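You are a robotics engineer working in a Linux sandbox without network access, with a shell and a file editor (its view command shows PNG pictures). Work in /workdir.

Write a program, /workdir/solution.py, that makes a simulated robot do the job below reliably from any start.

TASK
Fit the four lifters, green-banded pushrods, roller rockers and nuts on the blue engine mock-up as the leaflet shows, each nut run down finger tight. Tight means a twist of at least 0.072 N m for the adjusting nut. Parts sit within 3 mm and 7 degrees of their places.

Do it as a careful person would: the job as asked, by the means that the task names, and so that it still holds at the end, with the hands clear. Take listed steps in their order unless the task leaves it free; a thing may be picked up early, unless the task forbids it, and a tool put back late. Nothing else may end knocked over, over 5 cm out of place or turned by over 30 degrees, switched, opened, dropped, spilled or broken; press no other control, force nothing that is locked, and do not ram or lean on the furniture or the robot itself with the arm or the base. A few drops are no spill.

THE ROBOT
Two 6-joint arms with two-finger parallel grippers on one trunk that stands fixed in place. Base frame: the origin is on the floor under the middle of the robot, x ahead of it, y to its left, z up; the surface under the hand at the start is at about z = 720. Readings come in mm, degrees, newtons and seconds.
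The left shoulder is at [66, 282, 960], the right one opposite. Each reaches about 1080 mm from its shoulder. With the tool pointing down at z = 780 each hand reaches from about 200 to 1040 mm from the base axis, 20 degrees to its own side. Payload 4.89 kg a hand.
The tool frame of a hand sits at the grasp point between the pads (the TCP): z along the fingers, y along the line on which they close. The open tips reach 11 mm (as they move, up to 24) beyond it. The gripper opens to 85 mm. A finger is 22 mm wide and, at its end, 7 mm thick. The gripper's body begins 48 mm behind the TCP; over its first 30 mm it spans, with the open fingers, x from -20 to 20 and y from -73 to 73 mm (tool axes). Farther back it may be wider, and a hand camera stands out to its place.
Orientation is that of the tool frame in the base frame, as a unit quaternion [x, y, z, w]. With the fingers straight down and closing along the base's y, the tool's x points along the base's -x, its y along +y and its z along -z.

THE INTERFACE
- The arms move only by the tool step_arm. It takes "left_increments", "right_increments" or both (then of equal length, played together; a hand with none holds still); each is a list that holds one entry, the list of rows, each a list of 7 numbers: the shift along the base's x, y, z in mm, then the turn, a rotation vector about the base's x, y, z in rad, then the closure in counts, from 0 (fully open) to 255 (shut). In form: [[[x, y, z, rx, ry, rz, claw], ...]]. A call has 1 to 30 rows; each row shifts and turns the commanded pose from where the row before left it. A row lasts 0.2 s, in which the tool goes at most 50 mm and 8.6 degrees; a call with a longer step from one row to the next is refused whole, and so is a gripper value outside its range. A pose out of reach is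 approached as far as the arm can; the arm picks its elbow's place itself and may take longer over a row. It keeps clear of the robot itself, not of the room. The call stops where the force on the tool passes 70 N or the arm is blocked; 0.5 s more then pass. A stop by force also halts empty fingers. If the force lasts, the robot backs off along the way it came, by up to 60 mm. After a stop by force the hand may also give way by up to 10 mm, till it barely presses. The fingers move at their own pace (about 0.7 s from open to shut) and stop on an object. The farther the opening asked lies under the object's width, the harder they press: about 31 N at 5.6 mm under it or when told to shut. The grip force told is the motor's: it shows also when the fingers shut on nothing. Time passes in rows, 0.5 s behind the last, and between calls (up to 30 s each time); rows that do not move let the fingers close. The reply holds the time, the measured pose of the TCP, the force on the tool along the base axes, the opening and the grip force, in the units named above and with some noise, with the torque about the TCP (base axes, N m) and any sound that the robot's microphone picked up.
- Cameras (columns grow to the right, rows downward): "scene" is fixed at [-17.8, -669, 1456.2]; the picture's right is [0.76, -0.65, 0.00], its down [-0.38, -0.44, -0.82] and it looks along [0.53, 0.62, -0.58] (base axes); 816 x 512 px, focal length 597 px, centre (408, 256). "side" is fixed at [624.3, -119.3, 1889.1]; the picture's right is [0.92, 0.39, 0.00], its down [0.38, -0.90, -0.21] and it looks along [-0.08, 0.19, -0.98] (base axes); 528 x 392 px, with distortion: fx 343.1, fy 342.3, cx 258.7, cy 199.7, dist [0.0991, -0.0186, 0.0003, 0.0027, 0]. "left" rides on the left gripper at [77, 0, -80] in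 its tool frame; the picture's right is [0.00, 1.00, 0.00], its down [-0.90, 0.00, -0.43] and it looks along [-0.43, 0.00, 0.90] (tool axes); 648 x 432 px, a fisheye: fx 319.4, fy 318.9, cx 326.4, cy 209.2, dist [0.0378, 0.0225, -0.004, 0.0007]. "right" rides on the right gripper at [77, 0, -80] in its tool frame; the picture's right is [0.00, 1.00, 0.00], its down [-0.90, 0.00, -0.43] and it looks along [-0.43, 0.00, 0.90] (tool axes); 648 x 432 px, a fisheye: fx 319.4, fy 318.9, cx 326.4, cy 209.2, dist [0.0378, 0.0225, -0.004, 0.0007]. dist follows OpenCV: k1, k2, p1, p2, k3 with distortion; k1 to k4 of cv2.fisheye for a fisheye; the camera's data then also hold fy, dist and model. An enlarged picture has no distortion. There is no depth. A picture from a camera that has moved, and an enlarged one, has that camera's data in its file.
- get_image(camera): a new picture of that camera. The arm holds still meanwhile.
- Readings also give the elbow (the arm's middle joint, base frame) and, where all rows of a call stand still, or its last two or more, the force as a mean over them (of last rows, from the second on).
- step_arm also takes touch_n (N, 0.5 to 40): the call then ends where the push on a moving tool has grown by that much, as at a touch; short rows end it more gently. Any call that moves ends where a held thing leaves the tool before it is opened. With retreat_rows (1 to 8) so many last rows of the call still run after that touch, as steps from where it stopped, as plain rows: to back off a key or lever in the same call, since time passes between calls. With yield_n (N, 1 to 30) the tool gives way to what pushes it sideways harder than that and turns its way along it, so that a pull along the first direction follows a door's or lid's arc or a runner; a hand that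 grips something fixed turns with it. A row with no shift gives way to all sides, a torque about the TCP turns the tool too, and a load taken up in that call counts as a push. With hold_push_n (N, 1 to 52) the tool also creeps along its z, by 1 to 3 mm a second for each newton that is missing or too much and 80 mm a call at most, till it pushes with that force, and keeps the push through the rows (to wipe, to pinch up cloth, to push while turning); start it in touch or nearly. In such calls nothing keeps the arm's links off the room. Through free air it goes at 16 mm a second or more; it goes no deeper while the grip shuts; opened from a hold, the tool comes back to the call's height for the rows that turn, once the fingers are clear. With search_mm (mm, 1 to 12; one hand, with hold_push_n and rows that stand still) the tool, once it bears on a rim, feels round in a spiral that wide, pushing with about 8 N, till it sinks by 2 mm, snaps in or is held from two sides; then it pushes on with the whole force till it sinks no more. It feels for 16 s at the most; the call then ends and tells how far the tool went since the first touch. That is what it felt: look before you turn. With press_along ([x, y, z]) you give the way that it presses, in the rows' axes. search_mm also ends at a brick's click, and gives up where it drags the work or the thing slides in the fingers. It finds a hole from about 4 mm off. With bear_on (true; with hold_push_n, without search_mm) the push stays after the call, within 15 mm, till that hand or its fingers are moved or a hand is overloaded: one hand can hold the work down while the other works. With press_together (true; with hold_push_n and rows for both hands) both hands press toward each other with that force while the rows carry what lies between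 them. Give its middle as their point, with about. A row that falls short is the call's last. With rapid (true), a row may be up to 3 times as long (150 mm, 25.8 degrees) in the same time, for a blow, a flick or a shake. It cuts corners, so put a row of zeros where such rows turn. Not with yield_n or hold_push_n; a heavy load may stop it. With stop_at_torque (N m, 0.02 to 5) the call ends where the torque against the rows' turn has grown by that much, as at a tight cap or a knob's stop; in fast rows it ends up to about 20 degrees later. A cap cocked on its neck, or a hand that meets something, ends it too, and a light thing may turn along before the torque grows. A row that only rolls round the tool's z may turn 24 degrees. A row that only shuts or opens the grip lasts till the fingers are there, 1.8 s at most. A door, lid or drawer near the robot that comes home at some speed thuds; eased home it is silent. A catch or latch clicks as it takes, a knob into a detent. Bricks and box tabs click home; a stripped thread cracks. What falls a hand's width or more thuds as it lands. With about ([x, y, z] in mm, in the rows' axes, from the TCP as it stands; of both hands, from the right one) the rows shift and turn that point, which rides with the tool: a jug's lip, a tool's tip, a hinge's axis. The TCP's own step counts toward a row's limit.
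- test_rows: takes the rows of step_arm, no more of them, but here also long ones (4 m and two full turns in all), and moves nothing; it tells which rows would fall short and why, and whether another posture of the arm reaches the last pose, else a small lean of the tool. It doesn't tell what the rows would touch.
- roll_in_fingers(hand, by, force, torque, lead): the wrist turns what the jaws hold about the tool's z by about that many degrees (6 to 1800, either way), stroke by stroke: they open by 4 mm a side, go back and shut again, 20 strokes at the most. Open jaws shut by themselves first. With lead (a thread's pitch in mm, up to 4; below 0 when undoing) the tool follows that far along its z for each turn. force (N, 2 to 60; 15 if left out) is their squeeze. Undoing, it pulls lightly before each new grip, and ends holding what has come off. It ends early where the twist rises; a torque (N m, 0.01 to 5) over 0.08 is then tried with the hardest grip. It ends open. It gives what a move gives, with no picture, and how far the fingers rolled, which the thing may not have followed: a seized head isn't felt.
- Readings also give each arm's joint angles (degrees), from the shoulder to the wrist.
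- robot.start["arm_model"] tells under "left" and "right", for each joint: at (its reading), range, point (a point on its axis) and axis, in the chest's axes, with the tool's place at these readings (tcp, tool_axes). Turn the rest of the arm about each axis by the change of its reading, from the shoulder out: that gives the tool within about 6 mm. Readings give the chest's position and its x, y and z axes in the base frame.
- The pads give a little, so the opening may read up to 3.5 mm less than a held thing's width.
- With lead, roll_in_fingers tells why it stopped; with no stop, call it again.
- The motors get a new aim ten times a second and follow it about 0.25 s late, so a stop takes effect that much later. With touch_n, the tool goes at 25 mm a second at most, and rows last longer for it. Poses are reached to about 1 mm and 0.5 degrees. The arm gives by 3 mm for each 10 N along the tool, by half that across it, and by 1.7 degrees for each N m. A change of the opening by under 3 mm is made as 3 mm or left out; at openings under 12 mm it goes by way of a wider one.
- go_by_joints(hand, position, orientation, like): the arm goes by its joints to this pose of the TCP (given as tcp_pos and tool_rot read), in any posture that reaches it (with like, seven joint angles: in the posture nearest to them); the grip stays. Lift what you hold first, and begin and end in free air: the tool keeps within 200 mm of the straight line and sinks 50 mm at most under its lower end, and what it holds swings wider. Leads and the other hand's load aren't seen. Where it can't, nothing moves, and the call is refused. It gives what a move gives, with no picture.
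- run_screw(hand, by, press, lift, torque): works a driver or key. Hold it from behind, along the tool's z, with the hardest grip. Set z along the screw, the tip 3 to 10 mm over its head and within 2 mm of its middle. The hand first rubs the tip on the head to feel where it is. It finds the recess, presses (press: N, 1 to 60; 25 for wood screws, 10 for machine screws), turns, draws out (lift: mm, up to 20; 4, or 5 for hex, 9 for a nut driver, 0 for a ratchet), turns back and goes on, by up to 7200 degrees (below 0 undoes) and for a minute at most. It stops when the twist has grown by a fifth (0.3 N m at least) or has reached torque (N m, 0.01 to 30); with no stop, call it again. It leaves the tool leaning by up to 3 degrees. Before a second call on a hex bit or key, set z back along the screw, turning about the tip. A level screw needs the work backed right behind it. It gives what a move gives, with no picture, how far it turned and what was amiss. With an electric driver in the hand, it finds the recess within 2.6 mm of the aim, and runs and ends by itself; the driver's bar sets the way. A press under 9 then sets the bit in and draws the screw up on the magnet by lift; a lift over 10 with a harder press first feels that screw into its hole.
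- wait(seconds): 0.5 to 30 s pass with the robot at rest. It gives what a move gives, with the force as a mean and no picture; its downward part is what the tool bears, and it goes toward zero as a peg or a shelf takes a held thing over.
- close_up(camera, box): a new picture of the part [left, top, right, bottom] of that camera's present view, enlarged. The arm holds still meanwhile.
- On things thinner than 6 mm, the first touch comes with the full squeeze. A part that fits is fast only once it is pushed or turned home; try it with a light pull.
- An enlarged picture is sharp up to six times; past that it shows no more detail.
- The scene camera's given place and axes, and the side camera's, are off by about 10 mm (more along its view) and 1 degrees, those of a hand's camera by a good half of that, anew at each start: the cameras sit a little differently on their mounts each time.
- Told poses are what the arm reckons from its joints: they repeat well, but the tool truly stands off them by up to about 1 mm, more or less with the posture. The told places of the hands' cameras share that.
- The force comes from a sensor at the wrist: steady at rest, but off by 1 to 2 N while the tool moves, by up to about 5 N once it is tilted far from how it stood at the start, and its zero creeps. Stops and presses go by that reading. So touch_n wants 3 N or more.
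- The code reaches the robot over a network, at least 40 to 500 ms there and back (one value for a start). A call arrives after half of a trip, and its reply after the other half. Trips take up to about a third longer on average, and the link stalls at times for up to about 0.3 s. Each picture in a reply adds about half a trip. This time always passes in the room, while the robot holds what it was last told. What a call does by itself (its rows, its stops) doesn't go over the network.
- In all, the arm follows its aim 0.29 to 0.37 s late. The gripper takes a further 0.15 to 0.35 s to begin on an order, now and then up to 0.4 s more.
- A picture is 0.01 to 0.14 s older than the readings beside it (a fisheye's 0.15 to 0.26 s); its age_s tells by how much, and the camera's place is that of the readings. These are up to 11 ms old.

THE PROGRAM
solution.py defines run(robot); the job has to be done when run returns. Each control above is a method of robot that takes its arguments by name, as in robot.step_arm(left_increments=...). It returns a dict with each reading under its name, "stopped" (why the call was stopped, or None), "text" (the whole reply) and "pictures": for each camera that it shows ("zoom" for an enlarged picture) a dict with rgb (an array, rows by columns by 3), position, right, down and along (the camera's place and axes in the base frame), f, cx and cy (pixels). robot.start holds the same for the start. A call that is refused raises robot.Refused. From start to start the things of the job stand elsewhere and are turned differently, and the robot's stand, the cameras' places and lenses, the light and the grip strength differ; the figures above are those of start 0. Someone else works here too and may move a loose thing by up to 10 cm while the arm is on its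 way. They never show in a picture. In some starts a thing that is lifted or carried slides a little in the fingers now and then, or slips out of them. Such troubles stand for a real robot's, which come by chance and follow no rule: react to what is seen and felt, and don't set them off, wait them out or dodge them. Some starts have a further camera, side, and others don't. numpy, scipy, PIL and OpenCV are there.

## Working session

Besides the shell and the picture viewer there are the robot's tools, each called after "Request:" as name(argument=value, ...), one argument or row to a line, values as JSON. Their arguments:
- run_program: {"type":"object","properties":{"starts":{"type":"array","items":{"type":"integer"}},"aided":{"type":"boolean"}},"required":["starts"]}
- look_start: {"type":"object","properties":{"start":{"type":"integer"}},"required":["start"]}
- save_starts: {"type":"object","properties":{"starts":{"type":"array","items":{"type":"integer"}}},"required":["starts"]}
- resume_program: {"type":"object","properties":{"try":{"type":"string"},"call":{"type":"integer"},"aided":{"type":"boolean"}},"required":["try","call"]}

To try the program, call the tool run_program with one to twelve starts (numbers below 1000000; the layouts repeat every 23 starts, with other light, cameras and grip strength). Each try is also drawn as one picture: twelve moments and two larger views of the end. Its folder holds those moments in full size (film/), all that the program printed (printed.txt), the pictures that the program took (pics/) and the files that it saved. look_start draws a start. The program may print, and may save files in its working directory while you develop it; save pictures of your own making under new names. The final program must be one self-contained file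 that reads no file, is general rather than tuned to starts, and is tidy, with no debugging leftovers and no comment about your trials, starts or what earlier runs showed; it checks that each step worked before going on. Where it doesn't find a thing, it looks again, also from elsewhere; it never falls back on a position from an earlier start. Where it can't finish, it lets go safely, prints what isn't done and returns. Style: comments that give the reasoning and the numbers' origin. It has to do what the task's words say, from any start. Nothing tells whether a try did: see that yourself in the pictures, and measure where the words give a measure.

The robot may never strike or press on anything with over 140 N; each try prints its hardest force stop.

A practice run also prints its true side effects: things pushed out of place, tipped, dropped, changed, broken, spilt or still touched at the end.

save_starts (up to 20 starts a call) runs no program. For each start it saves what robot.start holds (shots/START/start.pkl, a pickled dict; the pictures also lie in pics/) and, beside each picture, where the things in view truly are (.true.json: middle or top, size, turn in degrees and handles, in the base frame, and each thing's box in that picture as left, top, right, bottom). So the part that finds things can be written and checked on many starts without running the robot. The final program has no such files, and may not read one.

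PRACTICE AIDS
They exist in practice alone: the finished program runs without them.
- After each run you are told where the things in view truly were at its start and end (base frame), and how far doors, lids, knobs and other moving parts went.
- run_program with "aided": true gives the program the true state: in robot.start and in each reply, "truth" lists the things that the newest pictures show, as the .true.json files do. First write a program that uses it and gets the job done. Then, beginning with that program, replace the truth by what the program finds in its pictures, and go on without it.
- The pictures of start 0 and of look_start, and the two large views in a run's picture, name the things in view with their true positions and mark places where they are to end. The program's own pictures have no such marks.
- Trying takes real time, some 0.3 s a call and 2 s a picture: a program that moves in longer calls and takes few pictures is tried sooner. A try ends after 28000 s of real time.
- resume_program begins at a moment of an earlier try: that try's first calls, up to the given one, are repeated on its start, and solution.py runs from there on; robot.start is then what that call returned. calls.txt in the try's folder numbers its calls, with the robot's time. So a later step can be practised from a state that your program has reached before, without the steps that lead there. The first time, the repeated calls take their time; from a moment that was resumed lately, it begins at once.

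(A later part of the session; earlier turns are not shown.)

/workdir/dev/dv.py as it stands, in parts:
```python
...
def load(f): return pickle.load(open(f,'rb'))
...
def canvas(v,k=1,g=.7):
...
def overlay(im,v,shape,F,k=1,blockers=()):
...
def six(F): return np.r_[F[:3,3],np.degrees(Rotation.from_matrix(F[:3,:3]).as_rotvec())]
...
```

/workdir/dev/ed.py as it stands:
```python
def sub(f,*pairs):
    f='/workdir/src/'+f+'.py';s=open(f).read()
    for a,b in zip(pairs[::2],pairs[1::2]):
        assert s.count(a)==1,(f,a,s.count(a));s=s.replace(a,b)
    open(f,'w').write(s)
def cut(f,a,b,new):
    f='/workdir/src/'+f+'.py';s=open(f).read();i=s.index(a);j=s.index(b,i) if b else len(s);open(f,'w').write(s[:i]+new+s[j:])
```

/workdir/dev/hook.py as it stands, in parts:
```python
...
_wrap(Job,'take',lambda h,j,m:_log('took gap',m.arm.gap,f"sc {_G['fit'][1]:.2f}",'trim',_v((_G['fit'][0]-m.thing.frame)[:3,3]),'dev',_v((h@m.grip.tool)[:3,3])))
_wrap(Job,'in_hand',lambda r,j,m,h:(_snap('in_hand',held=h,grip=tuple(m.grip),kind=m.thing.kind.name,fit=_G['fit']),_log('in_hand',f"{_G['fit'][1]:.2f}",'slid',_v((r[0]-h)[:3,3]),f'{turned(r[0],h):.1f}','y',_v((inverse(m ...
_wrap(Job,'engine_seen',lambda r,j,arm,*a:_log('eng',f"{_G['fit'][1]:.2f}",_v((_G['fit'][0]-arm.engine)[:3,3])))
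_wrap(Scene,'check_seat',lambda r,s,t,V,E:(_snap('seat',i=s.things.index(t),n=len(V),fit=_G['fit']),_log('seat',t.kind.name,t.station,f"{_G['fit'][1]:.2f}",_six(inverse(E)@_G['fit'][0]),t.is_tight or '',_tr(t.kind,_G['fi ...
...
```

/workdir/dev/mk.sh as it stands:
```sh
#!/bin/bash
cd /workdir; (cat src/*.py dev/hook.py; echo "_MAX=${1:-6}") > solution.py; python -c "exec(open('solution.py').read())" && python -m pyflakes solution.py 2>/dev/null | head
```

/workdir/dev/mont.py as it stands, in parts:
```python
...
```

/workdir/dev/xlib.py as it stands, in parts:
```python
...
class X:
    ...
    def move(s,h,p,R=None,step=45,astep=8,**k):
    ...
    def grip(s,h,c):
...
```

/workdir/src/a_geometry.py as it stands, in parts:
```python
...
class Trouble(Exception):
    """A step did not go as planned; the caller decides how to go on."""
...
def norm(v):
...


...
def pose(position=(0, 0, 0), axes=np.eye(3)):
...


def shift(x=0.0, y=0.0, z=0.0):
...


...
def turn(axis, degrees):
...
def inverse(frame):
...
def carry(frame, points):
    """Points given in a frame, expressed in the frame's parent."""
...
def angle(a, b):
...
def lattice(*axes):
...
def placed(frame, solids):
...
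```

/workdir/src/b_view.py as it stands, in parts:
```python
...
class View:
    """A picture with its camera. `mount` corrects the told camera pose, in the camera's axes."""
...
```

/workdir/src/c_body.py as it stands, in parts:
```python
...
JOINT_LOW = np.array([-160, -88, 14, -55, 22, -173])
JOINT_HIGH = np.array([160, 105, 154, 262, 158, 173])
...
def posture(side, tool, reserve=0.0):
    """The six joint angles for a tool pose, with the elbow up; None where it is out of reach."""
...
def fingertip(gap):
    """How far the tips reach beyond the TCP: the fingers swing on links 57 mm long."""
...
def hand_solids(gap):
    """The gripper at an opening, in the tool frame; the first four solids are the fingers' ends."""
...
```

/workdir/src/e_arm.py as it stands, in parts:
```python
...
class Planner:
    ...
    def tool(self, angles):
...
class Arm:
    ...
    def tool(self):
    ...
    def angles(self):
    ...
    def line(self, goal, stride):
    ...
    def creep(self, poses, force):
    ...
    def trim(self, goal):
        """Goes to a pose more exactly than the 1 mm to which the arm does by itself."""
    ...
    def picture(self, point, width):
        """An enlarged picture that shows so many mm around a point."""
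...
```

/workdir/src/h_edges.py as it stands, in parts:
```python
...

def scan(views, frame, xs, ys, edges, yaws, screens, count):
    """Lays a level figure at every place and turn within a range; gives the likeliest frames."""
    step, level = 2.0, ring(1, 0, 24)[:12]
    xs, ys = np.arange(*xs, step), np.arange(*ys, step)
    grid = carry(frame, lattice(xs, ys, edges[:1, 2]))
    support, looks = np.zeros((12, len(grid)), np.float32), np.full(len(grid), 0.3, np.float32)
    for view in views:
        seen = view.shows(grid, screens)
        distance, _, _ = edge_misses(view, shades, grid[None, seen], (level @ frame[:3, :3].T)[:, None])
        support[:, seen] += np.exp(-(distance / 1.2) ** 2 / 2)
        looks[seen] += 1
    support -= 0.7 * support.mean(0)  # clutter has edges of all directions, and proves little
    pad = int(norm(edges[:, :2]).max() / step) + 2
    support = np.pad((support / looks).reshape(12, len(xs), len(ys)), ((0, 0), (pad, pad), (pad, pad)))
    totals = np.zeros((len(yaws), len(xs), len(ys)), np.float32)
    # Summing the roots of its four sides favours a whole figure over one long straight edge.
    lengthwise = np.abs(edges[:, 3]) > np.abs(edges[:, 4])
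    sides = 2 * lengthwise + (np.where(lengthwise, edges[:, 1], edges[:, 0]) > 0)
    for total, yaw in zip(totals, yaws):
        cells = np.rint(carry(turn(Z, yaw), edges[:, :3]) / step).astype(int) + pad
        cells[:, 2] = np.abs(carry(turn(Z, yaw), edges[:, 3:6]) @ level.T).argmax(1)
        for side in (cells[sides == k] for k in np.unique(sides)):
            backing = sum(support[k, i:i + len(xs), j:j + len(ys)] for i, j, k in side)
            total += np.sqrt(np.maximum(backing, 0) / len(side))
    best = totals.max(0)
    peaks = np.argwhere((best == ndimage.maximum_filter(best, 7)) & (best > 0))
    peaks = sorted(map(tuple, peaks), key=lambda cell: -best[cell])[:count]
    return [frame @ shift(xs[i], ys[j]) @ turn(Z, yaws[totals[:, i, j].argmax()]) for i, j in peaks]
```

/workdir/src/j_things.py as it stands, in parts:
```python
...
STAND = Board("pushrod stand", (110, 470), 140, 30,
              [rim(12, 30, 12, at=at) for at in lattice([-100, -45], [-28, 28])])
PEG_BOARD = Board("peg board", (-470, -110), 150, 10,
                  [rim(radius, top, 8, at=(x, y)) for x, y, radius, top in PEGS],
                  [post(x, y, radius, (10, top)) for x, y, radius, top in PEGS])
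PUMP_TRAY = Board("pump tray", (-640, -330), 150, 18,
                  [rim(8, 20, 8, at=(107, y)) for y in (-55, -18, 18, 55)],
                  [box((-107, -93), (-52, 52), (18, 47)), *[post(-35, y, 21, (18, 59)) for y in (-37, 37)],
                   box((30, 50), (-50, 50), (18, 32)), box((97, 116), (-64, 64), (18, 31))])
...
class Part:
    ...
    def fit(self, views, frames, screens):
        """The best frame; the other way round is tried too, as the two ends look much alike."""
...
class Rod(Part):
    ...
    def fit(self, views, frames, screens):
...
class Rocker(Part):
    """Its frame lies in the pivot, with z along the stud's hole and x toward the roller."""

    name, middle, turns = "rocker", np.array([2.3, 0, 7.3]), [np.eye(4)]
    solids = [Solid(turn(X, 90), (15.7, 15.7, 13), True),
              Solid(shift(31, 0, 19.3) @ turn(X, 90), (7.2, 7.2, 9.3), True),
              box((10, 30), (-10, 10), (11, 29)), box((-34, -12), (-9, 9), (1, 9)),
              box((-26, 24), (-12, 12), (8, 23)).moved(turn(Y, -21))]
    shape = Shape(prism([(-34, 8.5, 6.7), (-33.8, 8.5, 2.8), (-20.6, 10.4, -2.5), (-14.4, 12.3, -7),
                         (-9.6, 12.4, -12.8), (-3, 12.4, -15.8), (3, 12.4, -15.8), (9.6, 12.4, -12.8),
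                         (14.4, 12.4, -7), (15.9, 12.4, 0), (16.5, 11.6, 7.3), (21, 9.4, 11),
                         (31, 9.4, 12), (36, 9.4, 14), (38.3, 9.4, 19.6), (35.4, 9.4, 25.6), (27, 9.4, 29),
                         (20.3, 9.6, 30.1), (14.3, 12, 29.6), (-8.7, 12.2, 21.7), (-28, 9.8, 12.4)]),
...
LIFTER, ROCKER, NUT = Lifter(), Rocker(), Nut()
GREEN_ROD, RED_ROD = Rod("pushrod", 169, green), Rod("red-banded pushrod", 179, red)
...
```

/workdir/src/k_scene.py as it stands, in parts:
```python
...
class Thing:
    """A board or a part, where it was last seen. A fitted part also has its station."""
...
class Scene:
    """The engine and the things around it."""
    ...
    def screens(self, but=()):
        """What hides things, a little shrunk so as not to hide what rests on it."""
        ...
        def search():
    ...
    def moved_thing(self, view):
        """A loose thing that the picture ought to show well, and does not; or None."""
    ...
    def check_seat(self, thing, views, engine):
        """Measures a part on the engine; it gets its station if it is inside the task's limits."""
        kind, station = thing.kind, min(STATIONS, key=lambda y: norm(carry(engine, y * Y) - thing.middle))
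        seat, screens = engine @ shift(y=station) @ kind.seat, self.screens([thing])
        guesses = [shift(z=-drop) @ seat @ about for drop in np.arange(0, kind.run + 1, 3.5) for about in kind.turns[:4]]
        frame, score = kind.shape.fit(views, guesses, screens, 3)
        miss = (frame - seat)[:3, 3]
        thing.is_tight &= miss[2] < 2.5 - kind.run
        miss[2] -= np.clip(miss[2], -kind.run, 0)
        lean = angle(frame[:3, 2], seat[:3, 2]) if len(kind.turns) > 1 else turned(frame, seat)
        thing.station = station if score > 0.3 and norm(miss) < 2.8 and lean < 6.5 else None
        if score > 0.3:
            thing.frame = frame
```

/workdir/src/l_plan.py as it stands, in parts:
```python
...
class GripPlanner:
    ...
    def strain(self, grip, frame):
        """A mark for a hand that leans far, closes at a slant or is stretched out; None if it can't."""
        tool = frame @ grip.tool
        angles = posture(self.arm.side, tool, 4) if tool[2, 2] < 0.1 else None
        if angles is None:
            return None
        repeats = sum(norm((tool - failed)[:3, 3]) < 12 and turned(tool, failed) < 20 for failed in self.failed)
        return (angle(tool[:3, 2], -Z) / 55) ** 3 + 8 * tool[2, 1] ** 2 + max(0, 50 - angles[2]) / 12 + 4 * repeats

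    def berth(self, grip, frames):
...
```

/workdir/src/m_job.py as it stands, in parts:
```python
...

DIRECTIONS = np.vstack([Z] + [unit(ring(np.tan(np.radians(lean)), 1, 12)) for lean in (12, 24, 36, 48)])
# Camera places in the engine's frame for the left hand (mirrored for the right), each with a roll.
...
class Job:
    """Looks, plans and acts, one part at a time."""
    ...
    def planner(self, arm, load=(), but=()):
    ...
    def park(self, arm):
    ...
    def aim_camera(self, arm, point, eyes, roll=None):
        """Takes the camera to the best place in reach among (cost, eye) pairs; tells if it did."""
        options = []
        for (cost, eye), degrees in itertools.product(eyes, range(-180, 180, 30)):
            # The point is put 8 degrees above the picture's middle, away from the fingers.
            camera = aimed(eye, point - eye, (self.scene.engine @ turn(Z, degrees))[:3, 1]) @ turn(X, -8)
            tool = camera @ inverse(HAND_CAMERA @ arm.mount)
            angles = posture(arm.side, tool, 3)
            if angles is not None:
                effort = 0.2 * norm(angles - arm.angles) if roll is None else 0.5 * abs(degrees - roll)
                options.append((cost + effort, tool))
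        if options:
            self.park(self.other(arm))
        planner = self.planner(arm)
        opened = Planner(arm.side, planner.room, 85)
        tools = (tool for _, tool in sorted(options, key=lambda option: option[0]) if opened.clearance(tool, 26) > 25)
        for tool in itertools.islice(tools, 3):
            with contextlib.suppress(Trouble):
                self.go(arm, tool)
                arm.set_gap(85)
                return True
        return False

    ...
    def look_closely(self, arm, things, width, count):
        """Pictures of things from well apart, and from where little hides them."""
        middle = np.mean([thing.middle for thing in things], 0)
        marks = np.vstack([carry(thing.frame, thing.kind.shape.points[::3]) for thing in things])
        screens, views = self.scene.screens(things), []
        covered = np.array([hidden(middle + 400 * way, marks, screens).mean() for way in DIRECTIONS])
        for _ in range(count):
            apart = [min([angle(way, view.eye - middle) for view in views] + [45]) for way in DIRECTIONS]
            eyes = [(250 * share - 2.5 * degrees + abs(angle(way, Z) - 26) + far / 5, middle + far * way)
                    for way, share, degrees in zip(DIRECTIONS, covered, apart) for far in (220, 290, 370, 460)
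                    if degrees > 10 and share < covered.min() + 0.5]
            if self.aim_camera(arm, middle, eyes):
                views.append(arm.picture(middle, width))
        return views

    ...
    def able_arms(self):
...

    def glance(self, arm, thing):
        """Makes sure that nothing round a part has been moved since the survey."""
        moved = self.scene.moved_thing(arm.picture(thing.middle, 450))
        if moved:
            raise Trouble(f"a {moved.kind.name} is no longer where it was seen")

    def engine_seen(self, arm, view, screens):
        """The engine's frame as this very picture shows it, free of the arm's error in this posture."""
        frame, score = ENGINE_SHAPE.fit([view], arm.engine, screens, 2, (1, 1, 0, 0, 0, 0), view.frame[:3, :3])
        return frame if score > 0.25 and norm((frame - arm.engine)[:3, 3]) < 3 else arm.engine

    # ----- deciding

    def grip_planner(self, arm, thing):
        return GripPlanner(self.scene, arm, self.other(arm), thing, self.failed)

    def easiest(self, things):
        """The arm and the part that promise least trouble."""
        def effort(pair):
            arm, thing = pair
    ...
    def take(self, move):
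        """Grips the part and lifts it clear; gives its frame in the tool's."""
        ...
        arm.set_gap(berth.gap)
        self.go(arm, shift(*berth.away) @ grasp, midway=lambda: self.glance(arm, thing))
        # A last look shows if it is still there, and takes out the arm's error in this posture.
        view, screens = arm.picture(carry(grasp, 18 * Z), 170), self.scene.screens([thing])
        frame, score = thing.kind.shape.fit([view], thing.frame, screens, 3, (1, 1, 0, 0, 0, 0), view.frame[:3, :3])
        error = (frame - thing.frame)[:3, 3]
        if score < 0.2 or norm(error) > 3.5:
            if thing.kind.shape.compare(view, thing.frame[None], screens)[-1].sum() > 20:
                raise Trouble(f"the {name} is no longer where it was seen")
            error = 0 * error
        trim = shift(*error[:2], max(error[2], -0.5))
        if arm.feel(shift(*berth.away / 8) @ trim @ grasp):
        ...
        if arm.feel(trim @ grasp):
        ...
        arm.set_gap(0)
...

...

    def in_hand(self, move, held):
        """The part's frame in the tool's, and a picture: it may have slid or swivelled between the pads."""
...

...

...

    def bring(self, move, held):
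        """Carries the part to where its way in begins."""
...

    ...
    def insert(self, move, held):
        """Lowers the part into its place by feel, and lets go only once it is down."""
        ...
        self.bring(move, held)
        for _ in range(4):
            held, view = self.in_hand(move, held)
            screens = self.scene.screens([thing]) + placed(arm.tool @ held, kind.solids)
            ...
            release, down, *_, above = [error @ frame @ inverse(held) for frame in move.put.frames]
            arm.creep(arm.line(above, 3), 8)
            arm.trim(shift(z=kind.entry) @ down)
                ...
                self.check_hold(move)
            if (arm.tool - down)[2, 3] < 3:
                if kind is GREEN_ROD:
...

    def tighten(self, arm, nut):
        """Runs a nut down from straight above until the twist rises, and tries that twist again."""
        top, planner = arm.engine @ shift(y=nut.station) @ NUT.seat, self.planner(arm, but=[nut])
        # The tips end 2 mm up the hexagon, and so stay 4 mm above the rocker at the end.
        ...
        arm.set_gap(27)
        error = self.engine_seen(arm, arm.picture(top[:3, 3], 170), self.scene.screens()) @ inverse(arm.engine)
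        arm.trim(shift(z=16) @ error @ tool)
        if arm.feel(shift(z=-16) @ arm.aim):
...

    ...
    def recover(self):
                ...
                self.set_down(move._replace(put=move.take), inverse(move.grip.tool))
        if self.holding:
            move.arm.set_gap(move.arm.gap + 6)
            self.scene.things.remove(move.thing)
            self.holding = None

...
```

```bash
cd /workdir; cat runs/019_start0/log.txt | cut -c1-200
```

```text
64 p12 engine 517.48,19.69,718.43,0.00,0.00,0.05 518.03,20.69,719.32,0.00,0.00,0.07
126 p40 stock 21 pus85 peg54 pum75 red89 red87 pus85 pus85 pus84 pus80 roc83 roc77 roc73 roc69 nut85 nut84 lif83 lif82 lif80 nut80 nut78 lif64
173 p43 measure lifter True 3 0.92 -156,334,27 [err -0.1,0.5,0.5 tilt 0/0]
173 p44 choose right st 76.0 cost 6.5 w 22 gaps 35 35 grip -10,0,34,0,150,0 lean 30>30 80cpu
199 p46 took gap 21.6 sc 0.81 trim 0.1,0.1,0.1 dev 1.3,-1.1,-0.3
207 p47 in_hand 0.78 slid -0.7,1.1,0.5 0.6 y 0.1 [err 0.7,1.1,-0.4 tilt 1/1]
207 p47 eng 0.01 0.0,0.1,0.0
216 p47  stop r 4 stopped in row 10 (right hand): the force  short 0.1,0.9,8.8 at -61,76,117 F -1,2,-2
223 p47  stop r  stopped in row 5 (right hand): it sank and short 0.7,-0.5,-10.0 at -61,76,107 F -1,1,-1
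246 p50 seat lifter 76.0 0.82 -52.3,75.9,72.1,-0.7,-1.3,15.0  [err 0.6,0.6,0.5 tilt 1/0]
279 p53 measure lifter True 3 0.84 -79,291,27 [err -0.4,0.7,0.5 tilt 0/0]
279 p54 choose right st 34.0 cost 6.8 w 22 gaps 35 35 grip -10,0,34,0,150,0 lean 30>30 105cpu
302 p56 took gap 22.1 sc 0.72 trim 0.2,-0.3,0.2 dev 0.2,-0.5,-0.7
316 p57 in_hand 0.80 slid -0.7,0.6,1.1 0.2 y -0.1 [err 0.5,1.0,-0.3 tilt 0/1]
316 p57 eng 0.08 0.3,0.1,0.5
341 p60 seat lifter 34.0 0.84 -53.0,33.9,72.3,-0.5,0.4,15.0  [err -0.1,0.5,0.7 tilt 1/0]
376 p63 measure lifter True 3 0.85 68,332,25 [err -0.2,-0.2,-0.7 tilt 0/0]
376 p64 choose left st -34.0 cost 6.8 w 22 gaps 35 35 grip -10,0,34,0,150,0 lean 30>30 124cpu
407 p66 took gap 22.1 sc 0.75 trim -0.2,0.2,-0.1 dev -0.4,0.0,0.6
423 p67 in_hand 0.82 slid -0.7,0.1,0.5 0.6 y 0.0 [err 1.1,0.1,-1.1 tilt 1/0]
423 p67 eng -0.02 -0.2,0.5,-0.2
434 p67  stop l 4 stopped in row 4 (left hand): the force on short 0.7,0.9,24.5 at -64,-34,131 F 0,-0,-1
440 p67  stop l  stopped in row 5 (left hand): it sank and  short 0.6,0.5,-26.0 at -64,-34,105 F -0,-1,0
463 p70 seat lifter -34.0 0.78 -51.9,-34.0,72.0,-1.3,-3.1,0.0  [err 0.7,-0.4,-0.6 tilt 3/0]
480 p73 measure lifter True 3 0.85 -122,192,11 [err -0.7,0.2,-0.9 tilt 91/90]
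480 p74 choose left st None cost 8.8 w 22 gaps 35 35 grip 16,0,-15,-0,-90,-0 lean 1>0 144cpu
508 p76 took gap 21.6 sc 0.68 trim 0.3,-0.3,0.2 dev 0.7,-0.9,-0.7
517 p76  stop l 4 stopped in row 16 (left hand): the force o short 1.5,0.3,4.9 at -111,374,28 F 0,-0,-0
570 p79 measure lifter True 3 0.89 -119,361,12 [err -0.1,0.5,0.1 tilt 91/90]
570 p80 choose right st -76.0 cost 10.4 w 22 gaps 35 35 grip 17,0,27,-0,-135,-0 lean 46>45 159cpu
599 p82 took gap 21.6 sc 0.83 trim 0.3,0.1,0.7 dev -0.0,0.0,0.2
614 p83 in_hand 0.99 slid -0.1,-0.2,2.8 3.9 y 0.2 [err 1.6,1.5,-1.2 tilt 4/1]
614 p83 eng 0.17 0.4,0.4,0.2
627 p83  stop r 4 stopped in row 5 (right hand): the force o short -0.2,0.3,22.6 at -64,-87,127 F 1,1,-1
631 p83  stop r  stopped in row 5 (right hand): it sank and short -0.4,-0.1,-26.2 at -64,-87,101 F 0,1,0
646 p86 seat lifter -76.0 0.85 -53.5,-76.7,71.9,-0.2,1.5,45.0  [err -0.4,-0.1,0.2 tilt 1/0]
686 p89 measure pushrod True 3 0.90 167,292,89 [err -0.8,-0.7,-1.4 tilt 2/2]
686 p90 choose left st 76.0 cost 6.5 w 8 gaps 21 21 grip -4,0,88,0,165,0 lean 13>5 181cpu
706 p92 took gap 8.1 sc 0.93 trim 0.1,-0.1,0.1 dev 0.5,0.2,-0.0
720 p93 in_hand 0.75 slid 0.7,-1.2,-2.8 1.7 y 0.2 [err -1.6,-0.1,1.4 tilt 2/0]
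720 p93 eng 0.55 0.0,-0.0,0.0
732 p93  stop l 4 stopped in row 4 (left hand): the force on short 1.0,-0.1,5.6 at -52,76,264 F 0,-0,0
734 p94 in_hand 0.73 slid 0.2,0.0,2.6 2.6 y 0.1 [err -1.2,0.0,-0.9 tilt 3/2]
734 p94 eng 0.58 0.0,0.1,0.0
740 p94  stop l 4 stopped in row 4 (left hand): the force on short -0.3,-0.3,3.0 at -58,75,264 F -0,-0,0
761 p97 seat pushrod 76.0 0.73 -36.7,75.9,175.2,1.8,10.4,14.9  [err -0.3,-0.4,-0.4 tilt 11/10]
783 p100 measure pushrod True 3 0.90 102,295,89 [err -0.6,-0.6,-1.0 tilt 2/2]
783 p101 choose left st 34.0 cost 6.5 w 8 gaps 21 21 grip -4,0,88,0,165,0 lean 13>5 197cpu
804 p103 took gap 8.1 sc 0.92 trim -0.1,0.2,-0.0 dev 0.0,0.4,1.5
816 p104 in_hand 0.86 slid 1.7,-0.6,-4.2 1.7 y 0.4 [err -3.1,0.2,3.1 tilt 2/0]
816 p104 eng 0.52 -0.2,0.2,-0.2
828 p104  stop l 4 stopped in row 3 (left hand): the force on short -0.4,-0.6,6.8 at -53,34,266 F -0,0,1
830 p105 in_hand 0.83 slid -0.5,0.0,1.4 0.4 y 0.1 [err -2.1,0.0,1.4 tilt 0/2]
830 p105 eng 0.56 -0.1,0.2,-0.1
842 p105  stop l 4 stopped in row 4 (left hand): the force on short 0.6,-0.0,5.5 at -53,34,266 F -1,-0,0
844 p106 in_hand 0.84 slid 0.1,0.0,-0.2 0.1 y 0.1 [err -1.5,-0.7,1.7 tilt 0/2]
844 p106 eng 0.57 -0.0,0.1,-0.0
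849 p106  stop l 4 stopped in row 4 (left hand): the force on short 0.5,-0.4,5.6 at -53,33,266 F -0,-0,0
851 p107 in_hand 0.85 slid 0.5,0.0,-0.1 0.4 y 0.5 [err -2.2,-0.6,2.4 tilt 1/2]
851 p107 eng 0.51 -0.2,0.2,-0.2
864 p107  stop l 4 stopped in row 4 (left hand): the force on short -0.6,0.1,5.7 at -54,33,266 F -1,0,1
865 p107 TROUBLE the pushrod did not go down into its place
881 p107  stop l 4 stopped in row 17 (left hand): the force o short 0.4,-0.2,5.2 at 101,295,179 F -0,0,0
943 p135 stock 21 pus82 peg53 pum74 red90 red89 pus86 pus84 pus80 roc83 roc77 roc74 roc69 nut84 nut82 nut82 nut80
999 p138 measure pushrod True 3 0.90 164,245,89 [err -0.4,0.0,-1.3 tilt 2/2]
999 p139 choose left st 34.0 cost 6.5 w 8 gaps 21 21 grip 4,0,88,-0,-165,-0 lean 13>5 239cpu
1026 p141 took gap 8.1 sc 0.24 trim 2.4,0.3,-0.5 dev -0.1,-1.3,0.1
1036 p142 in_hand 0.75 slid -2.6,1.1,-0.4 0.2 y -0.2 [err -1.1,-0.8,-1.1 tilt 0/0]
1036 p142 eng 0.57 0.3,0.3,-0.1
1072 p145 seat pushrod 34.0 0.65 -37.1,34.7,175.0,2.8,10.1,29.9  [err -0.7,0.3,-0.6 tilt 10/10]
1097 p148 measure pushrod True 3 0.88 98,199,89 [err 0.1,-0.6,-0.9 tilt 2/2]
1097 p149 choose left st -34.0 cost 6.5 w 8 gaps 21 21 grip -4,0,88,0,165,0 lean 13>5 252cpu
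1116 p151 took gap 8.1 sc 0.89 trim -0.2,-0.1,-0.1 dev -0.3,1.9,2.1
1128 p152 in_hand 0.69 slid 0.8,-2.1,-3.3 1.5 y 0.1 [err -1.9,0.1,1.7 tilt 2/0]
1128 p152 eng 0.65 -0.1,0.1,-0.1
1140 p152  stop l 4 stopped in row 3 (left hand): the force on short -0.1,-0.8,6.0 at -54,-34,266 F 0,-0,0
1142 p153 in_hand 0.73 slid 2.5,0.0,-8.1 1.4 y 0.7 [err -6.4,-0.6,10.0 tilt 1/2]
1142 p153 eng 0.71 -0.0,0.3,-0.0
1156 p154 in_hand 0.71 slid -2.1,0.0,5.3 1.7 y -0.2 [err -2.2,-0.2,2.3 tilt 2/3]
1156 p154 eng 0.65 -0.2,-0.0,-0.2
1169 p154  stop l 4 stopped in row 4 (left hand): the force on short -0.2,-1.3,6.0 at -54,-36,263 F 0,-0,1
1171 p155 in_hand 0.69 slid -0.1,0.0,0.3 0.3 y 0.3 [err -2.2,-0.7,1.7 tilt 1/2]
1171 p155 eng 0.68 -0.2,0.1,-0.1
1183 p155  stop l 4 stopped in row 4 (left hand): the force on short 0.8,0.4,5.8 at -53,-34,264 F -1,0,1
1185 p155 TROUBLE the pushrod did not go down into its place
1203 p155  stop l 4 stopped in row 17 (left hand): the force o short -0.2,0.4,3.0 at 96,201,176 F 0,0,0
1265 p183 stock 21 pus84 peg54 pum72 red90 red89 pus84 pus83 roc82 roc76 roc74 roc67 nut85 nut83 nut80 nut80
1313 p186 measure pushrod True 3 0.90 100,199,90 [err 0.3,0.2,-0.0 tilt 3/3]
1313 p187 choose right st -34.0 cost 6.5 w 8 gaps 21 21 grip 4,0,88,-0,-165,-0 lean 12>5 290cpu
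1334 p189 took gap 8.1 sc 0.44 trim -0.1,0.1,0.0 dev -0.3,1.8,0.1
1344 p190 in_hand 0.75 slid -1.8,-1.9,2.1 0.9 y 0.4 [err -0.7,0.8,-2.0 tilt 1/0]
1344 p190 eng 0.89 -0.3,-0.3,0.1
1380 p193 seat pushrod -34.0 0.71 -37.7,-33.7,175.2,1.7,10.6,14.9  [err 0.3,1.0,0.5 tilt 11/11]
1406 p196 measure pushrod True 3 0.89 103,297,90 [err -0.3,0.2,0.0 tilt 3/3]
1406 p197 choose right st -76.0 cost 7.6 w 8 gaps 21 21 grip -7,0,87,0,150,0 lean 28>20 302cpu
1432 p199 took gap 8.1 sc 0.75 trim 0.2,0.0,0.1 dev 1.4,-0.6,1.8
1443 p200 in_hand 0.84 slid 0.8,0.6,-1.5 1.5 y -0.2 [err -0.3,0.6,1.2 tilt 2/0]
1443 p200 eng 0.38 -0.0,0.3,-0.0
1451 p200  stop r 4 stopped in row 3 (right hand): the force o short 0.1,1.0,4.2 at -56,-75,266 F -1,-1,-1
1473 p203 seat pushrod -76.0 0.73 -37.3,-75.8,175.0,1.0,10.5,15.0  [err -0.2,0.9,0.3 tilt 10/10]
1486 p206 measure rocker True 3 0.81 94,-168,23 [err 1.1,0.4,0.8 tilt 26/26]
1486 p207 choose right st 76.0 cost 7.6 w 26 gaps 39 39 grip -5,0,17,-178,0,-23 lean 11>15 310cpu
1512 p209 took gap 26.0 sc 0.83 trim 0.0,-0.4,-0.3 dev -0.4,-0.1,0.4
1524 p210 in_hand 0.79 slid -0.1,0.1,-0.8 1.4 y 0.0 [err 0.1,0.3,1.8 tilt 1/1]
1524 p210 eng 0.56 -0.1,-0.3,0.0
1538 p210  stop r 4 stopped in row 14 (right hand): the force  short 0.3,-0.1,5.0 at -3,76,274 F -1,-0,0
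1556 p213 seat rocker 76.0 0.68 0.3,75.6,254.7,-0.7,-0.2,-0.1  [err 0.5,0.4,0.3 tilt 1/0]
1575 p216 measure rocker True 3 0.91 -38,-396,20 [err 0.3,0.1,-0.5 tilt 45/45]
1575 p217 choose right st None cost 13.9 w 25 gaps 85 38 grip -9,-0,19,-0,135,2 lean 1>1 PINCH 332cpu
1608 p219 took gap 26.0 sc 0.70 trim 0.5,-0.7,-0.1 dev 0.7,0.3,0.4
1620 p219  stop r 4 stopped in row 15 (right hand): the force  short -0.2,0.3,5.7 at -52,-264,48 F 0,-1,-1
1638 p222 measure rocker True 3 0.87 -53,-264,32 [err 0.5,-0.2,-0.5 tilt 46/45]
1638 p223 choose right st -34.0 cost 7.7 w 26 gaps 39 39 grip -9,0,16,0,150,0 lean 16>30 337cpu
1656 p225 took gap 26.0 sc 0.70 trim -0.1,-0.1,-0.0 dev -0.3,0.6,0.6
1663 p226 in_hand 0.68 slid 1.7,-0.5,-4.0 5.9 y -0.3 [err -1.8,0.2,2.1 tilt 6/1]
1663 p226 eng 0.58 0.0,0.1,0.0
1676 p226  stop r 4 stopped in row 5 (right hand): the force o short -0.7,-0.3,33.4 at -8,-34,298 F -4,-1,-2
1683 p226  stop r  stopped in row 5 (right hand): it sank and short -3.0,-0.1,-26.2 at -11,-34,272 F -1,-1,0
1685 p227 in_hand 0.63 slid -0.7,0.0,3.3 4.8 y 0.3 [err 0.3,0.0,-0.6 tilt 4/5]
1685 p227 eng 0.71 0.1,-0.0,0.2
1692 p227  stop r 4 stopped in row 7 (right hand): the force o short -0.4,-0.3,27.5 at -9,-34,296 F -1,-0,-3
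1706 p227  stop r  stopped in row 5 (right hand): it sank and short -0.7,0.5,-25.1 at -9,-33,270 F -1,-1,-1
1724 p230 seat rocker -34.0 0.69 0.4,-32.9,254.4,3.4,-0.9,1.0  [err 0.6,1.3,0.1 tilt 4/0]
1743 p233 measure rocker True 3 0.85 196,-181,20 [err 0.9,0.6,0.2 tilt 46/45]
1743 p234 choose right st None cost 12.9 w 30 gaps 55 43 grip -8,-0,16,14,129,5 lean 5>5 PINCH 366cpu
1790 p236 took gap 26.0 sc 0.45 trim -0.5,0.7,-0.5 dev -0.5,-0.9,-0.2
1809 p236  stop r 4 stopped in row 15 (right hand): the force  short 1.0,1.4,6.3 at -53,-263,45 F 0,-0,-0
1828 p239 measure rocker True 3 0.87 -50,-262,31 [err 0.9,0.2,-0.7 tilt 45/45]
1828 p240 choose right st -76.0 cost 13.3 w 26 gaps 39 31 grip -9,0,16,0,150,0 lean 15>30 378cpu
1846 p242 took gap 26.0 sc 0.69 trim 0.2,0.1,0.0 dev 0.1,0.1,0.9
1852 p243 in_hand 0.66 slid 2.8,-0.2,-2.0 1.7 y -0.4 [err -1.8,0.8,0.4 tilt 2/1]
1852 p243 eng 0.46 -0.0,-0.2,-0.0
1864 p243  stop r 4 stopped in row 7 (right hand): the force o short 0.1,0.8,29.4 at -7,-75,297 F -3,-2,-2
1869 p243  stop r  stopped in row 5 (right hand): it sank and short -1.9,0.0,-26.3 at -9,-75,271 F -1,-0,-1
1886 p246 seat rocker -76.0 0.61 0.4,-75.0,254.6,3.1,-1.4,1.8  [err 0.7,1.4,0.3 tilt 3/0]
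1902 p249 measure rocker True 3 0.88 188,-75,20 [err 0.3,0.1,0.1 tilt 45/45]
1902 p250 choose right st None cost 15.8 w 50 gaps 70 63 grip -8,-5,20,37,138,37 lean 18>18 PINCH 411cpu
1966 p252 took gap 26.0 sc 0.58 trim -0.0,-0.5,0.0 dev -0.2,-1.2,1.4
1990 p252  stop r 4 stopped in row 15 (right hand): the force  short 0.5,0.0,6.6 at -49,-268,51 F 1,-0,2
2035 p255 measure rocker True 3 0.87 -52,-260,31 [err 0.0,-0.2,-1.4 tilt 45/45]
2035 p256 choose left st 34.0 cost 16.6 w 26 gaps 39 31 grip -21,0,6,-143,0,-110 lean 30>75 431cpu
2057 p258 took gap 26.0 sc 0.73 trim -0.3,0.2,-0.0 dev 0.4,0.1,1.7
2066 p259 in_hand 0.69 slid 1.9,-0.2,-3.3 6.0 y -0.3 [err -1.8,-0.2,1.0 tilt 6/0]
2066 p259 eng -0.02 -0.4,1.5,-0.4
2080 p259  stop l 4 stopped in row 5 (left hand): the force on short -2.0,0.6,32.0 at -22,34,284 F -1,-2,-1
2085 p259  stop l  stopped in row 5 (left hand): it sank and  short -2.0,-0.4,-24.6 at -24,33,260 F 1,-1,0
2087 p260 in_hand 0.71 slid 2.3,0.0,-0.5 15.9 y -0.5 [err -0.2,-0.3,2.6 tilt 16/6]
2087 p260 eng -0.00 -0.8,0.3,-1.1
2090 p260  stop l 8 out of reach short -2.4,-0.7,3.9 at -22,33,300 F 0,-2,-2
2090 p260 TROUBLE the left hand touched something in a narrow place
```

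```bash
cd /workdir && tail -4 runs/019_start0/calls.txt | cut -c1-300; cat >> dev/dv.py <<'E'
KINDS={k.name:k for k in(LIFTER,GREEN_ROD,RED_ROD,ROCKER,NUT,STAND,PEG_BOARD,PUMP_TRAY)}
class Run:
    def __init__(s,name):
        s.dir=glob.glob(f'runs/{name}')[0];D=load(s.dir+'/ev.pkl');s.ev,s.vs=D['ev'],D['views']
        s.files=sorted(glob.glob(s.dir+'/pics/*zoom.png'),key=lambda f:int(os.path.basename(f).split('_')[0]))
    def view(s,i):
        v=View.__new__(View);v.__dict__.update(s.vs[i]);t,g=v.fingers;v.fingers=placed(t,hand_solids(g)[:10]);v.cache={};v.tool=t
        v.rgb=np.ascontiguousarray(cv2.imread(s.dir+f'/v{i}.jpg' if os.path.exists(s.dir+f'/v{i}.jpg') else s.files[i])[:,:,::-1]);return v
    def at(s,tag,p): return [e for e in s.ev if e['tag']==tag and e['pics']==p][0]
    def views(s,e): return [s.view(i) for i in range(e['pics']-e.get('n',1),e['pics'])]
    def job(s,e):
        r=Run.__new__(Run);r.start=load('shots/0/start.pkl');j=Job(r);j.scene=Scene(e['E'])
        for k,f,sc,st in e['things']: t=Thing(KINDS[k],f,sc);t.station=st;j.scene.things.append(t)
        for a,(E,M,aim,gap) in zip(j.arms,e['arms']):
            a.engine,a.mount,a.aim=E,M,aim;q=posture(a.side,aim)
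            a.reply=dict(a.reply,**{a.side+'_tcp_pos':aim[:3,3],a.side+'_tool_rot':Rotation.from_matrix(aim[:3,:3]).as_quat(),a.side+'_finger_gap':gap,a.side+'_joint angles':np.insert(q if q is not None else np.zeros(6),2,0)})
        return j
E
python - <<'E'
exec(open('dev/dv.py').read())
r=Run('019_start0');print(len(r.files),len(r.vs));e=r.at('in_hand',260);print(posture('left',e['arms'][0][2]),six(e['arms'][0][2]))
e=r.ev[-1];JOINT_LOW-=30;JOINT_HIGH+=30;print(posture('left',e['arms'][0][2]))
E
```

```text
807 2084.6 s step_arm
808 2087.2 s step_arm
809 2087.5 s close_up
810 2089.9 s step_arm
260 260
[  43.33   30.99  125.84  234.35  133.1  -170.94] [ 494.1    53.6  1023.35  136.96    1.08  116.8 ]
[  43.42   36.65  123.5   246.    133.61 -175.19]
```

```bash
cd /workdir && cat > tmp/t18.py <<'E'
exec(open('dev/dv.py').read())
r=Run('019_start0');last=0;ims=[]
for e in r.ev:
    if e['tag']=='in_hand':
        first=e['pics']>last+1;last=e['pics']
        if not first: continue
        v=r.views(e)[0];K=KINDS[e['kind']];n=inverse(e['grip'][0]);h=pose((e['held'][0,3],n[1,3],e['held'][2,3]),n[:3,:3]);o=[]
        F,s=K.shape.fit([v],v.tool@h,(),3,(1,1,0,0,0,0),v.frame[:3,:3])
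        print(last,K.name,f'{s:.2f}',(F-v.tool@h)[:3,3]@v.frame[:3,:2],end='; ')
        if last in(47,83,104,210,226,259): ims.append(cv2.resize(overlay(canvas(v),v,K.shape,F),None,fx=.5,fy=.5,interpolation=cv2.INTER_AREA))
cv2.imwrite('tmp/a.png',np.hstack(ims))
E
python tmp/t18.py; tail -n +16 tmp/c1.log
```

```text
47 lifter 0.72 [0.05 0.21]; 57 lifter 0.71 [-0.25 -0.08]; 67 lifter 0.78 [0.13 0.3 ]; 83 lifter 0.93 [-0.16 -0.15]; 93 pushrod 0.59 [ 0.23 -0.13]; 104 pushrod 0.76 [0.25 0.05]; 142 pushrod 0.67 [0.03 1.94]; 152 pushrod 0.56 [-0.14  0.18]; 190 pushrod 0.61 [0.3  0.75]; 200 pushrod 0.76 [-0.13  0.03]; 210 rocker 0.77 [0.03 0.7 ]; 226 rocker 0.59 [-0.04  0.3 ]; 243 rocker 0.61 [ 0.07 -0.51]; 259 rocker 0.59 [-0.58 -0.73]; 11 | rocker | [214 -33  19] | lP1.5 w60 g80 c5.9 way88/4.6 30s | rP-2.7 w50 g75 c8.2 way56/7.1 32s
12 | lifter | [164 145  25] | lP-3.8 w25 g45 c8.0 way20/6.5 30s | rP-3.8 w25 g65 c8.0 way24/6.2 30s
12 | lifter | [180  80  25] | lP-5.1 w25 g40 c8.1 way32/5.3 33s | rP-5.7 w20 g40 c8.4 way28/5.0 28s
12 | nut | [ 192 -189    8] | l- 12s | rP-0.7 w15 g30 c5.1 way8/3.9 30s
12 | nut | [137 -66  13] | l- 25s | rP-1.0 w20 g40 c5.2 way60/4.0 29s
```

View /workdir/tmp/a.png

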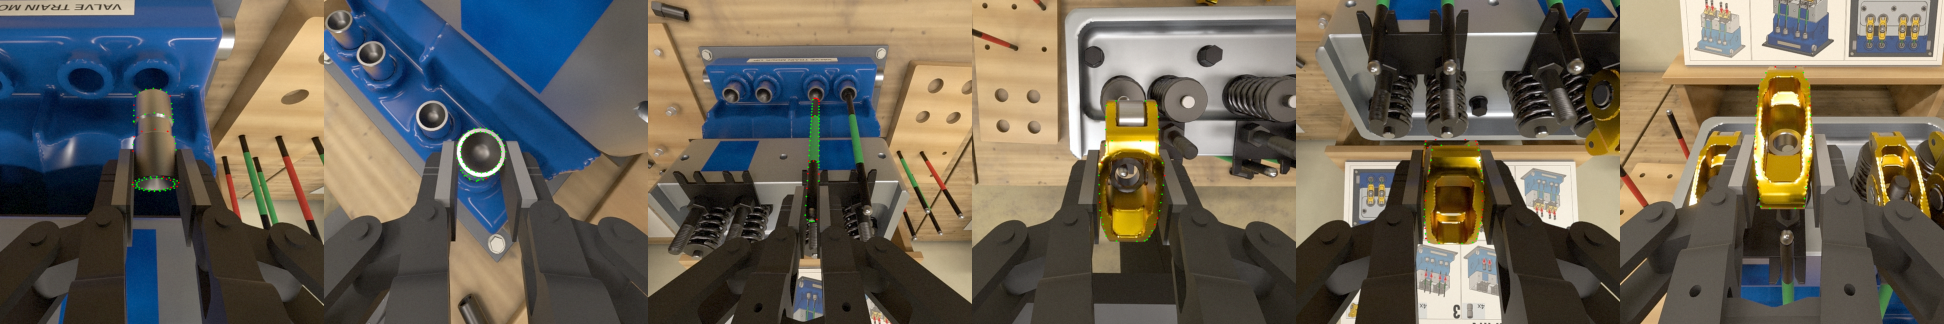

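```bash
cd /workdir && python - <<'E'
exec(open('dev/ed.py').read())
cut('m_job','    def engine_seen','    # ----- deciding','')
cut('m_job','        # A last look shows','        trim = shift(*error','''        # A last look shows if it is still there, and takes out the arm's error in this posture.
        view = self.glance(arm, carry(grasp, 18 * Z), 170)
        error, score = thing.kind.shape.offset(view, thing.frame, self.scene.screens([thing]))
        if score > 0.5 and norm(error) > 3:
            raise Trouble(f"the {name} has shifted")
        error *= score > 0.5
''')
cut('m_job','    def glance','    # ----- deciding','''    def glance(self, arm, point, width=450):
        """A picture that bears out that nothing round a point has been moved since it was found."""
        view = arm.picture(point, width)
        moved = self.scene.moved_thing(view)
        if moved:
            raise Trouble(f"a {moved.kind.name} is no longer where it was seen")
        return view

''')
cut('m_job','    def in_hand','    def bring','''    def in_hand(self, move, held, is_doubted):
        """The part's frame in the tool's: it may have slid or swivelled between the pads.

        The hand's own camera shows if it has, but judges depth too poorly to tell how. For that
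        the other hand comes and looks.
        """
        arm, thing, nominal = move.arm, move.thing, inverse(move.grip.tool)
        kind, other = thing.kind, self.other(arm)

        def squared(frame):  # the pads centre the part and set it square to them
            axis = int(abs(nominal[1, 2]) < 0.5) + 1
            was, now = (np.degrees(np.arctan2(f[0, axis], f[2, axis])) for f in (nominal, frame))
            return pose((frame[0, 3], nominal[1, 3], frame[2, 3]), (turn(Y, now - was) @ nominal)[:3, :3])

        thing.frame = arm.tool @ squared(held)
        views = [arm.picture(carry(arm.tool, 15 * Z + held[:3, 3] / 2), kind.field)]
        error, score = max((kind.shape.offset(views[0], thing.frame @ about, ()) for about in kind.turns[:4]),
                           key=lambda pair: pair[1])
        if score > 0.4 and norm(error) < 1.5 and not is_doubted:
            return squared(inverse(arm.tool) @ shift(*error) @ thing.frame)
        for view in self.look_closely(other, [thing], kind.field, 2) if other in self.able_arms() else []:
            view.frame = arm.engine @ inverse(other.engine) @ view.frame  # as the holding arm reckons
            view.fingers += placed(arm.tool, hand_solids(arm.gap))
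            views.append(view)
        self.park(other)
        pads = shift(z=fingertip(move.grip.width) - 6)
        guesses = [arm.tool @ pads @ shift(x, 0, z) @ turn(Y, swivel) @ inverse(pads) @ squared(held) @ about
                   for x, z, swivel in lattice([0, -5, 5], [0, -5, 5], [0, -3, 3, -8, 8, -18, 18])
                   for about in kind.turns[:3:2]]
        frame, score = kind.shape.fit(views, guesses, self.scene.screens([thing]), 4, (1, 1, 1, 0.01, 1, 0.01),
                                      arm.tool[:3, :3])
        return squared(inverse(arm.tool) @ frame if score > 0.3 else held)

''')
cut('m_job','        for _ in range(4):\n            held, view','            arm.creep(arm.line(above','''        for attempt in range(3):
            held = self.in_hand(move, held, attempt > 0)
            release, down, *_, above = [frame @ inverse(held) for frame in move.put.frames]
            if min(map(self.planner(arm, but=[thing]).clearance, (release, down, above))) < -2:
                raise Trouble(f"the {kind.name} has slid too far in the fingers")
''')
sub('m_job','self.glance(arm, thing))','self.glance(arm, thing.middle))','self.glance(arm, thing)\n','self.glance(arm, thing.middle)\n',
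'if (arm.tool - down)[2, 3] < 3:','if (arm.tool - down)[2, 3] < max(4, kind.entry / 4):',
'''        error = self.engine_seen(arm, arm.picture(top[:3, 3], 170), self.scene.screens()) @ inverse(arm.engine)
        arm.trim(shift(z=16) @ error @ tool)''','        arm.trim(shift(z=16) @ tool)',
'''        if options:
            self.park''','''        if options and not self.holding:
            self.park''','(12, 24, 36, 48)','(12, 24, 36, 48, 62)',
'''        covered = np.array''','''        if self.holding:
            screens += placed(self.holding.arm.tool, hand_solids(self.holding.arm.gap))
        covered = np.array''',
'top, planner = arm.engine @ shift(y=nut.station) @ NUT.seat, self.planner(arm, but=[nut])','top = arm.engine @ shift(y=nut.station) @ NUT.seat')
sub('h_edges','''

def scan(''','''
    def offset(self, view, frame, screens):
        """How far, across the line of sight, one picture shows the thing beside a frame; and the score."""
        fitted, score = self.fit([view], frame, screens, 3, (1, 1, 0, 0, 0, 0), view.frame[:3, :3])
        return (fitted - frame)[:3, 3], score


def scan(''')
sub('k_scene','''        if score > 0.3:
            thing.frame = frame
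''','''        if score > 0.3:
            thing.frame = frame if thing.station is None else shift(z=(frame - seat)[2, 3] - miss[2]) @ seat
''')
sub('j_things','(15.7, 15.7, 13)','(15.7, 15.7, 12)')
sub('l_plan','''        return (angle(tool[:3, 2], -Z) / 55) ** 3 + 8 * tool[2, 1] ** 2 + max(0, 50 - angles[2]) / 12 + 4 * repeats
''','''        reserve = np.minimum(angles - JOINT_LOW, JOINT_HIGH - angles)
        cramp = max(0, 36 - reserve[2]) / 12 + max(0, 15 - reserve.min()) / 8
        return (angle(tool[:3, 2], -Z) / 55) ** 3 + 8 * tool[2, 1] ** 2 + cramp + 4 * repeats
''','max(0, 36 - reserve[2])','max(0, 50 - angles[2])')
s=open('dev/hook.py').read()
s='\n'.join(l for l in s.split('\n') if 'engine_seen' not in l).replace('lambda r,j,m,h:(_snap','lambda r,j,m,h,d:(_snap')
open('dev/hook.py','w').write(s)
E
cat > dev/sum.py <<'E'
import sys,glob,re
for d in sorted(glob.glob(f'/workdir/runs/{sys.argv[1]}_*'),key=lambda d:int(d.split('start')[1])):
    try: L=open(d+'/log.txt').read().split('\n')[:-1]
    except: continue
    seats=[l for l in L if ' seat ' in l and 'None' not in l]
    print('##',d.split('start')[1],L[-1].split()[0]+'s',len(seats),'seats',sum('PINCH' in l for l in L),'pinch')
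    for l in L:
        if re.search('TROUBLE|CRASH|PRINT|Error|choose \w+ None',l): print('  ',l[:110].replace('TROUBLE ',''))
E
dev/mk.sh 7
```

```text
(no output)
```

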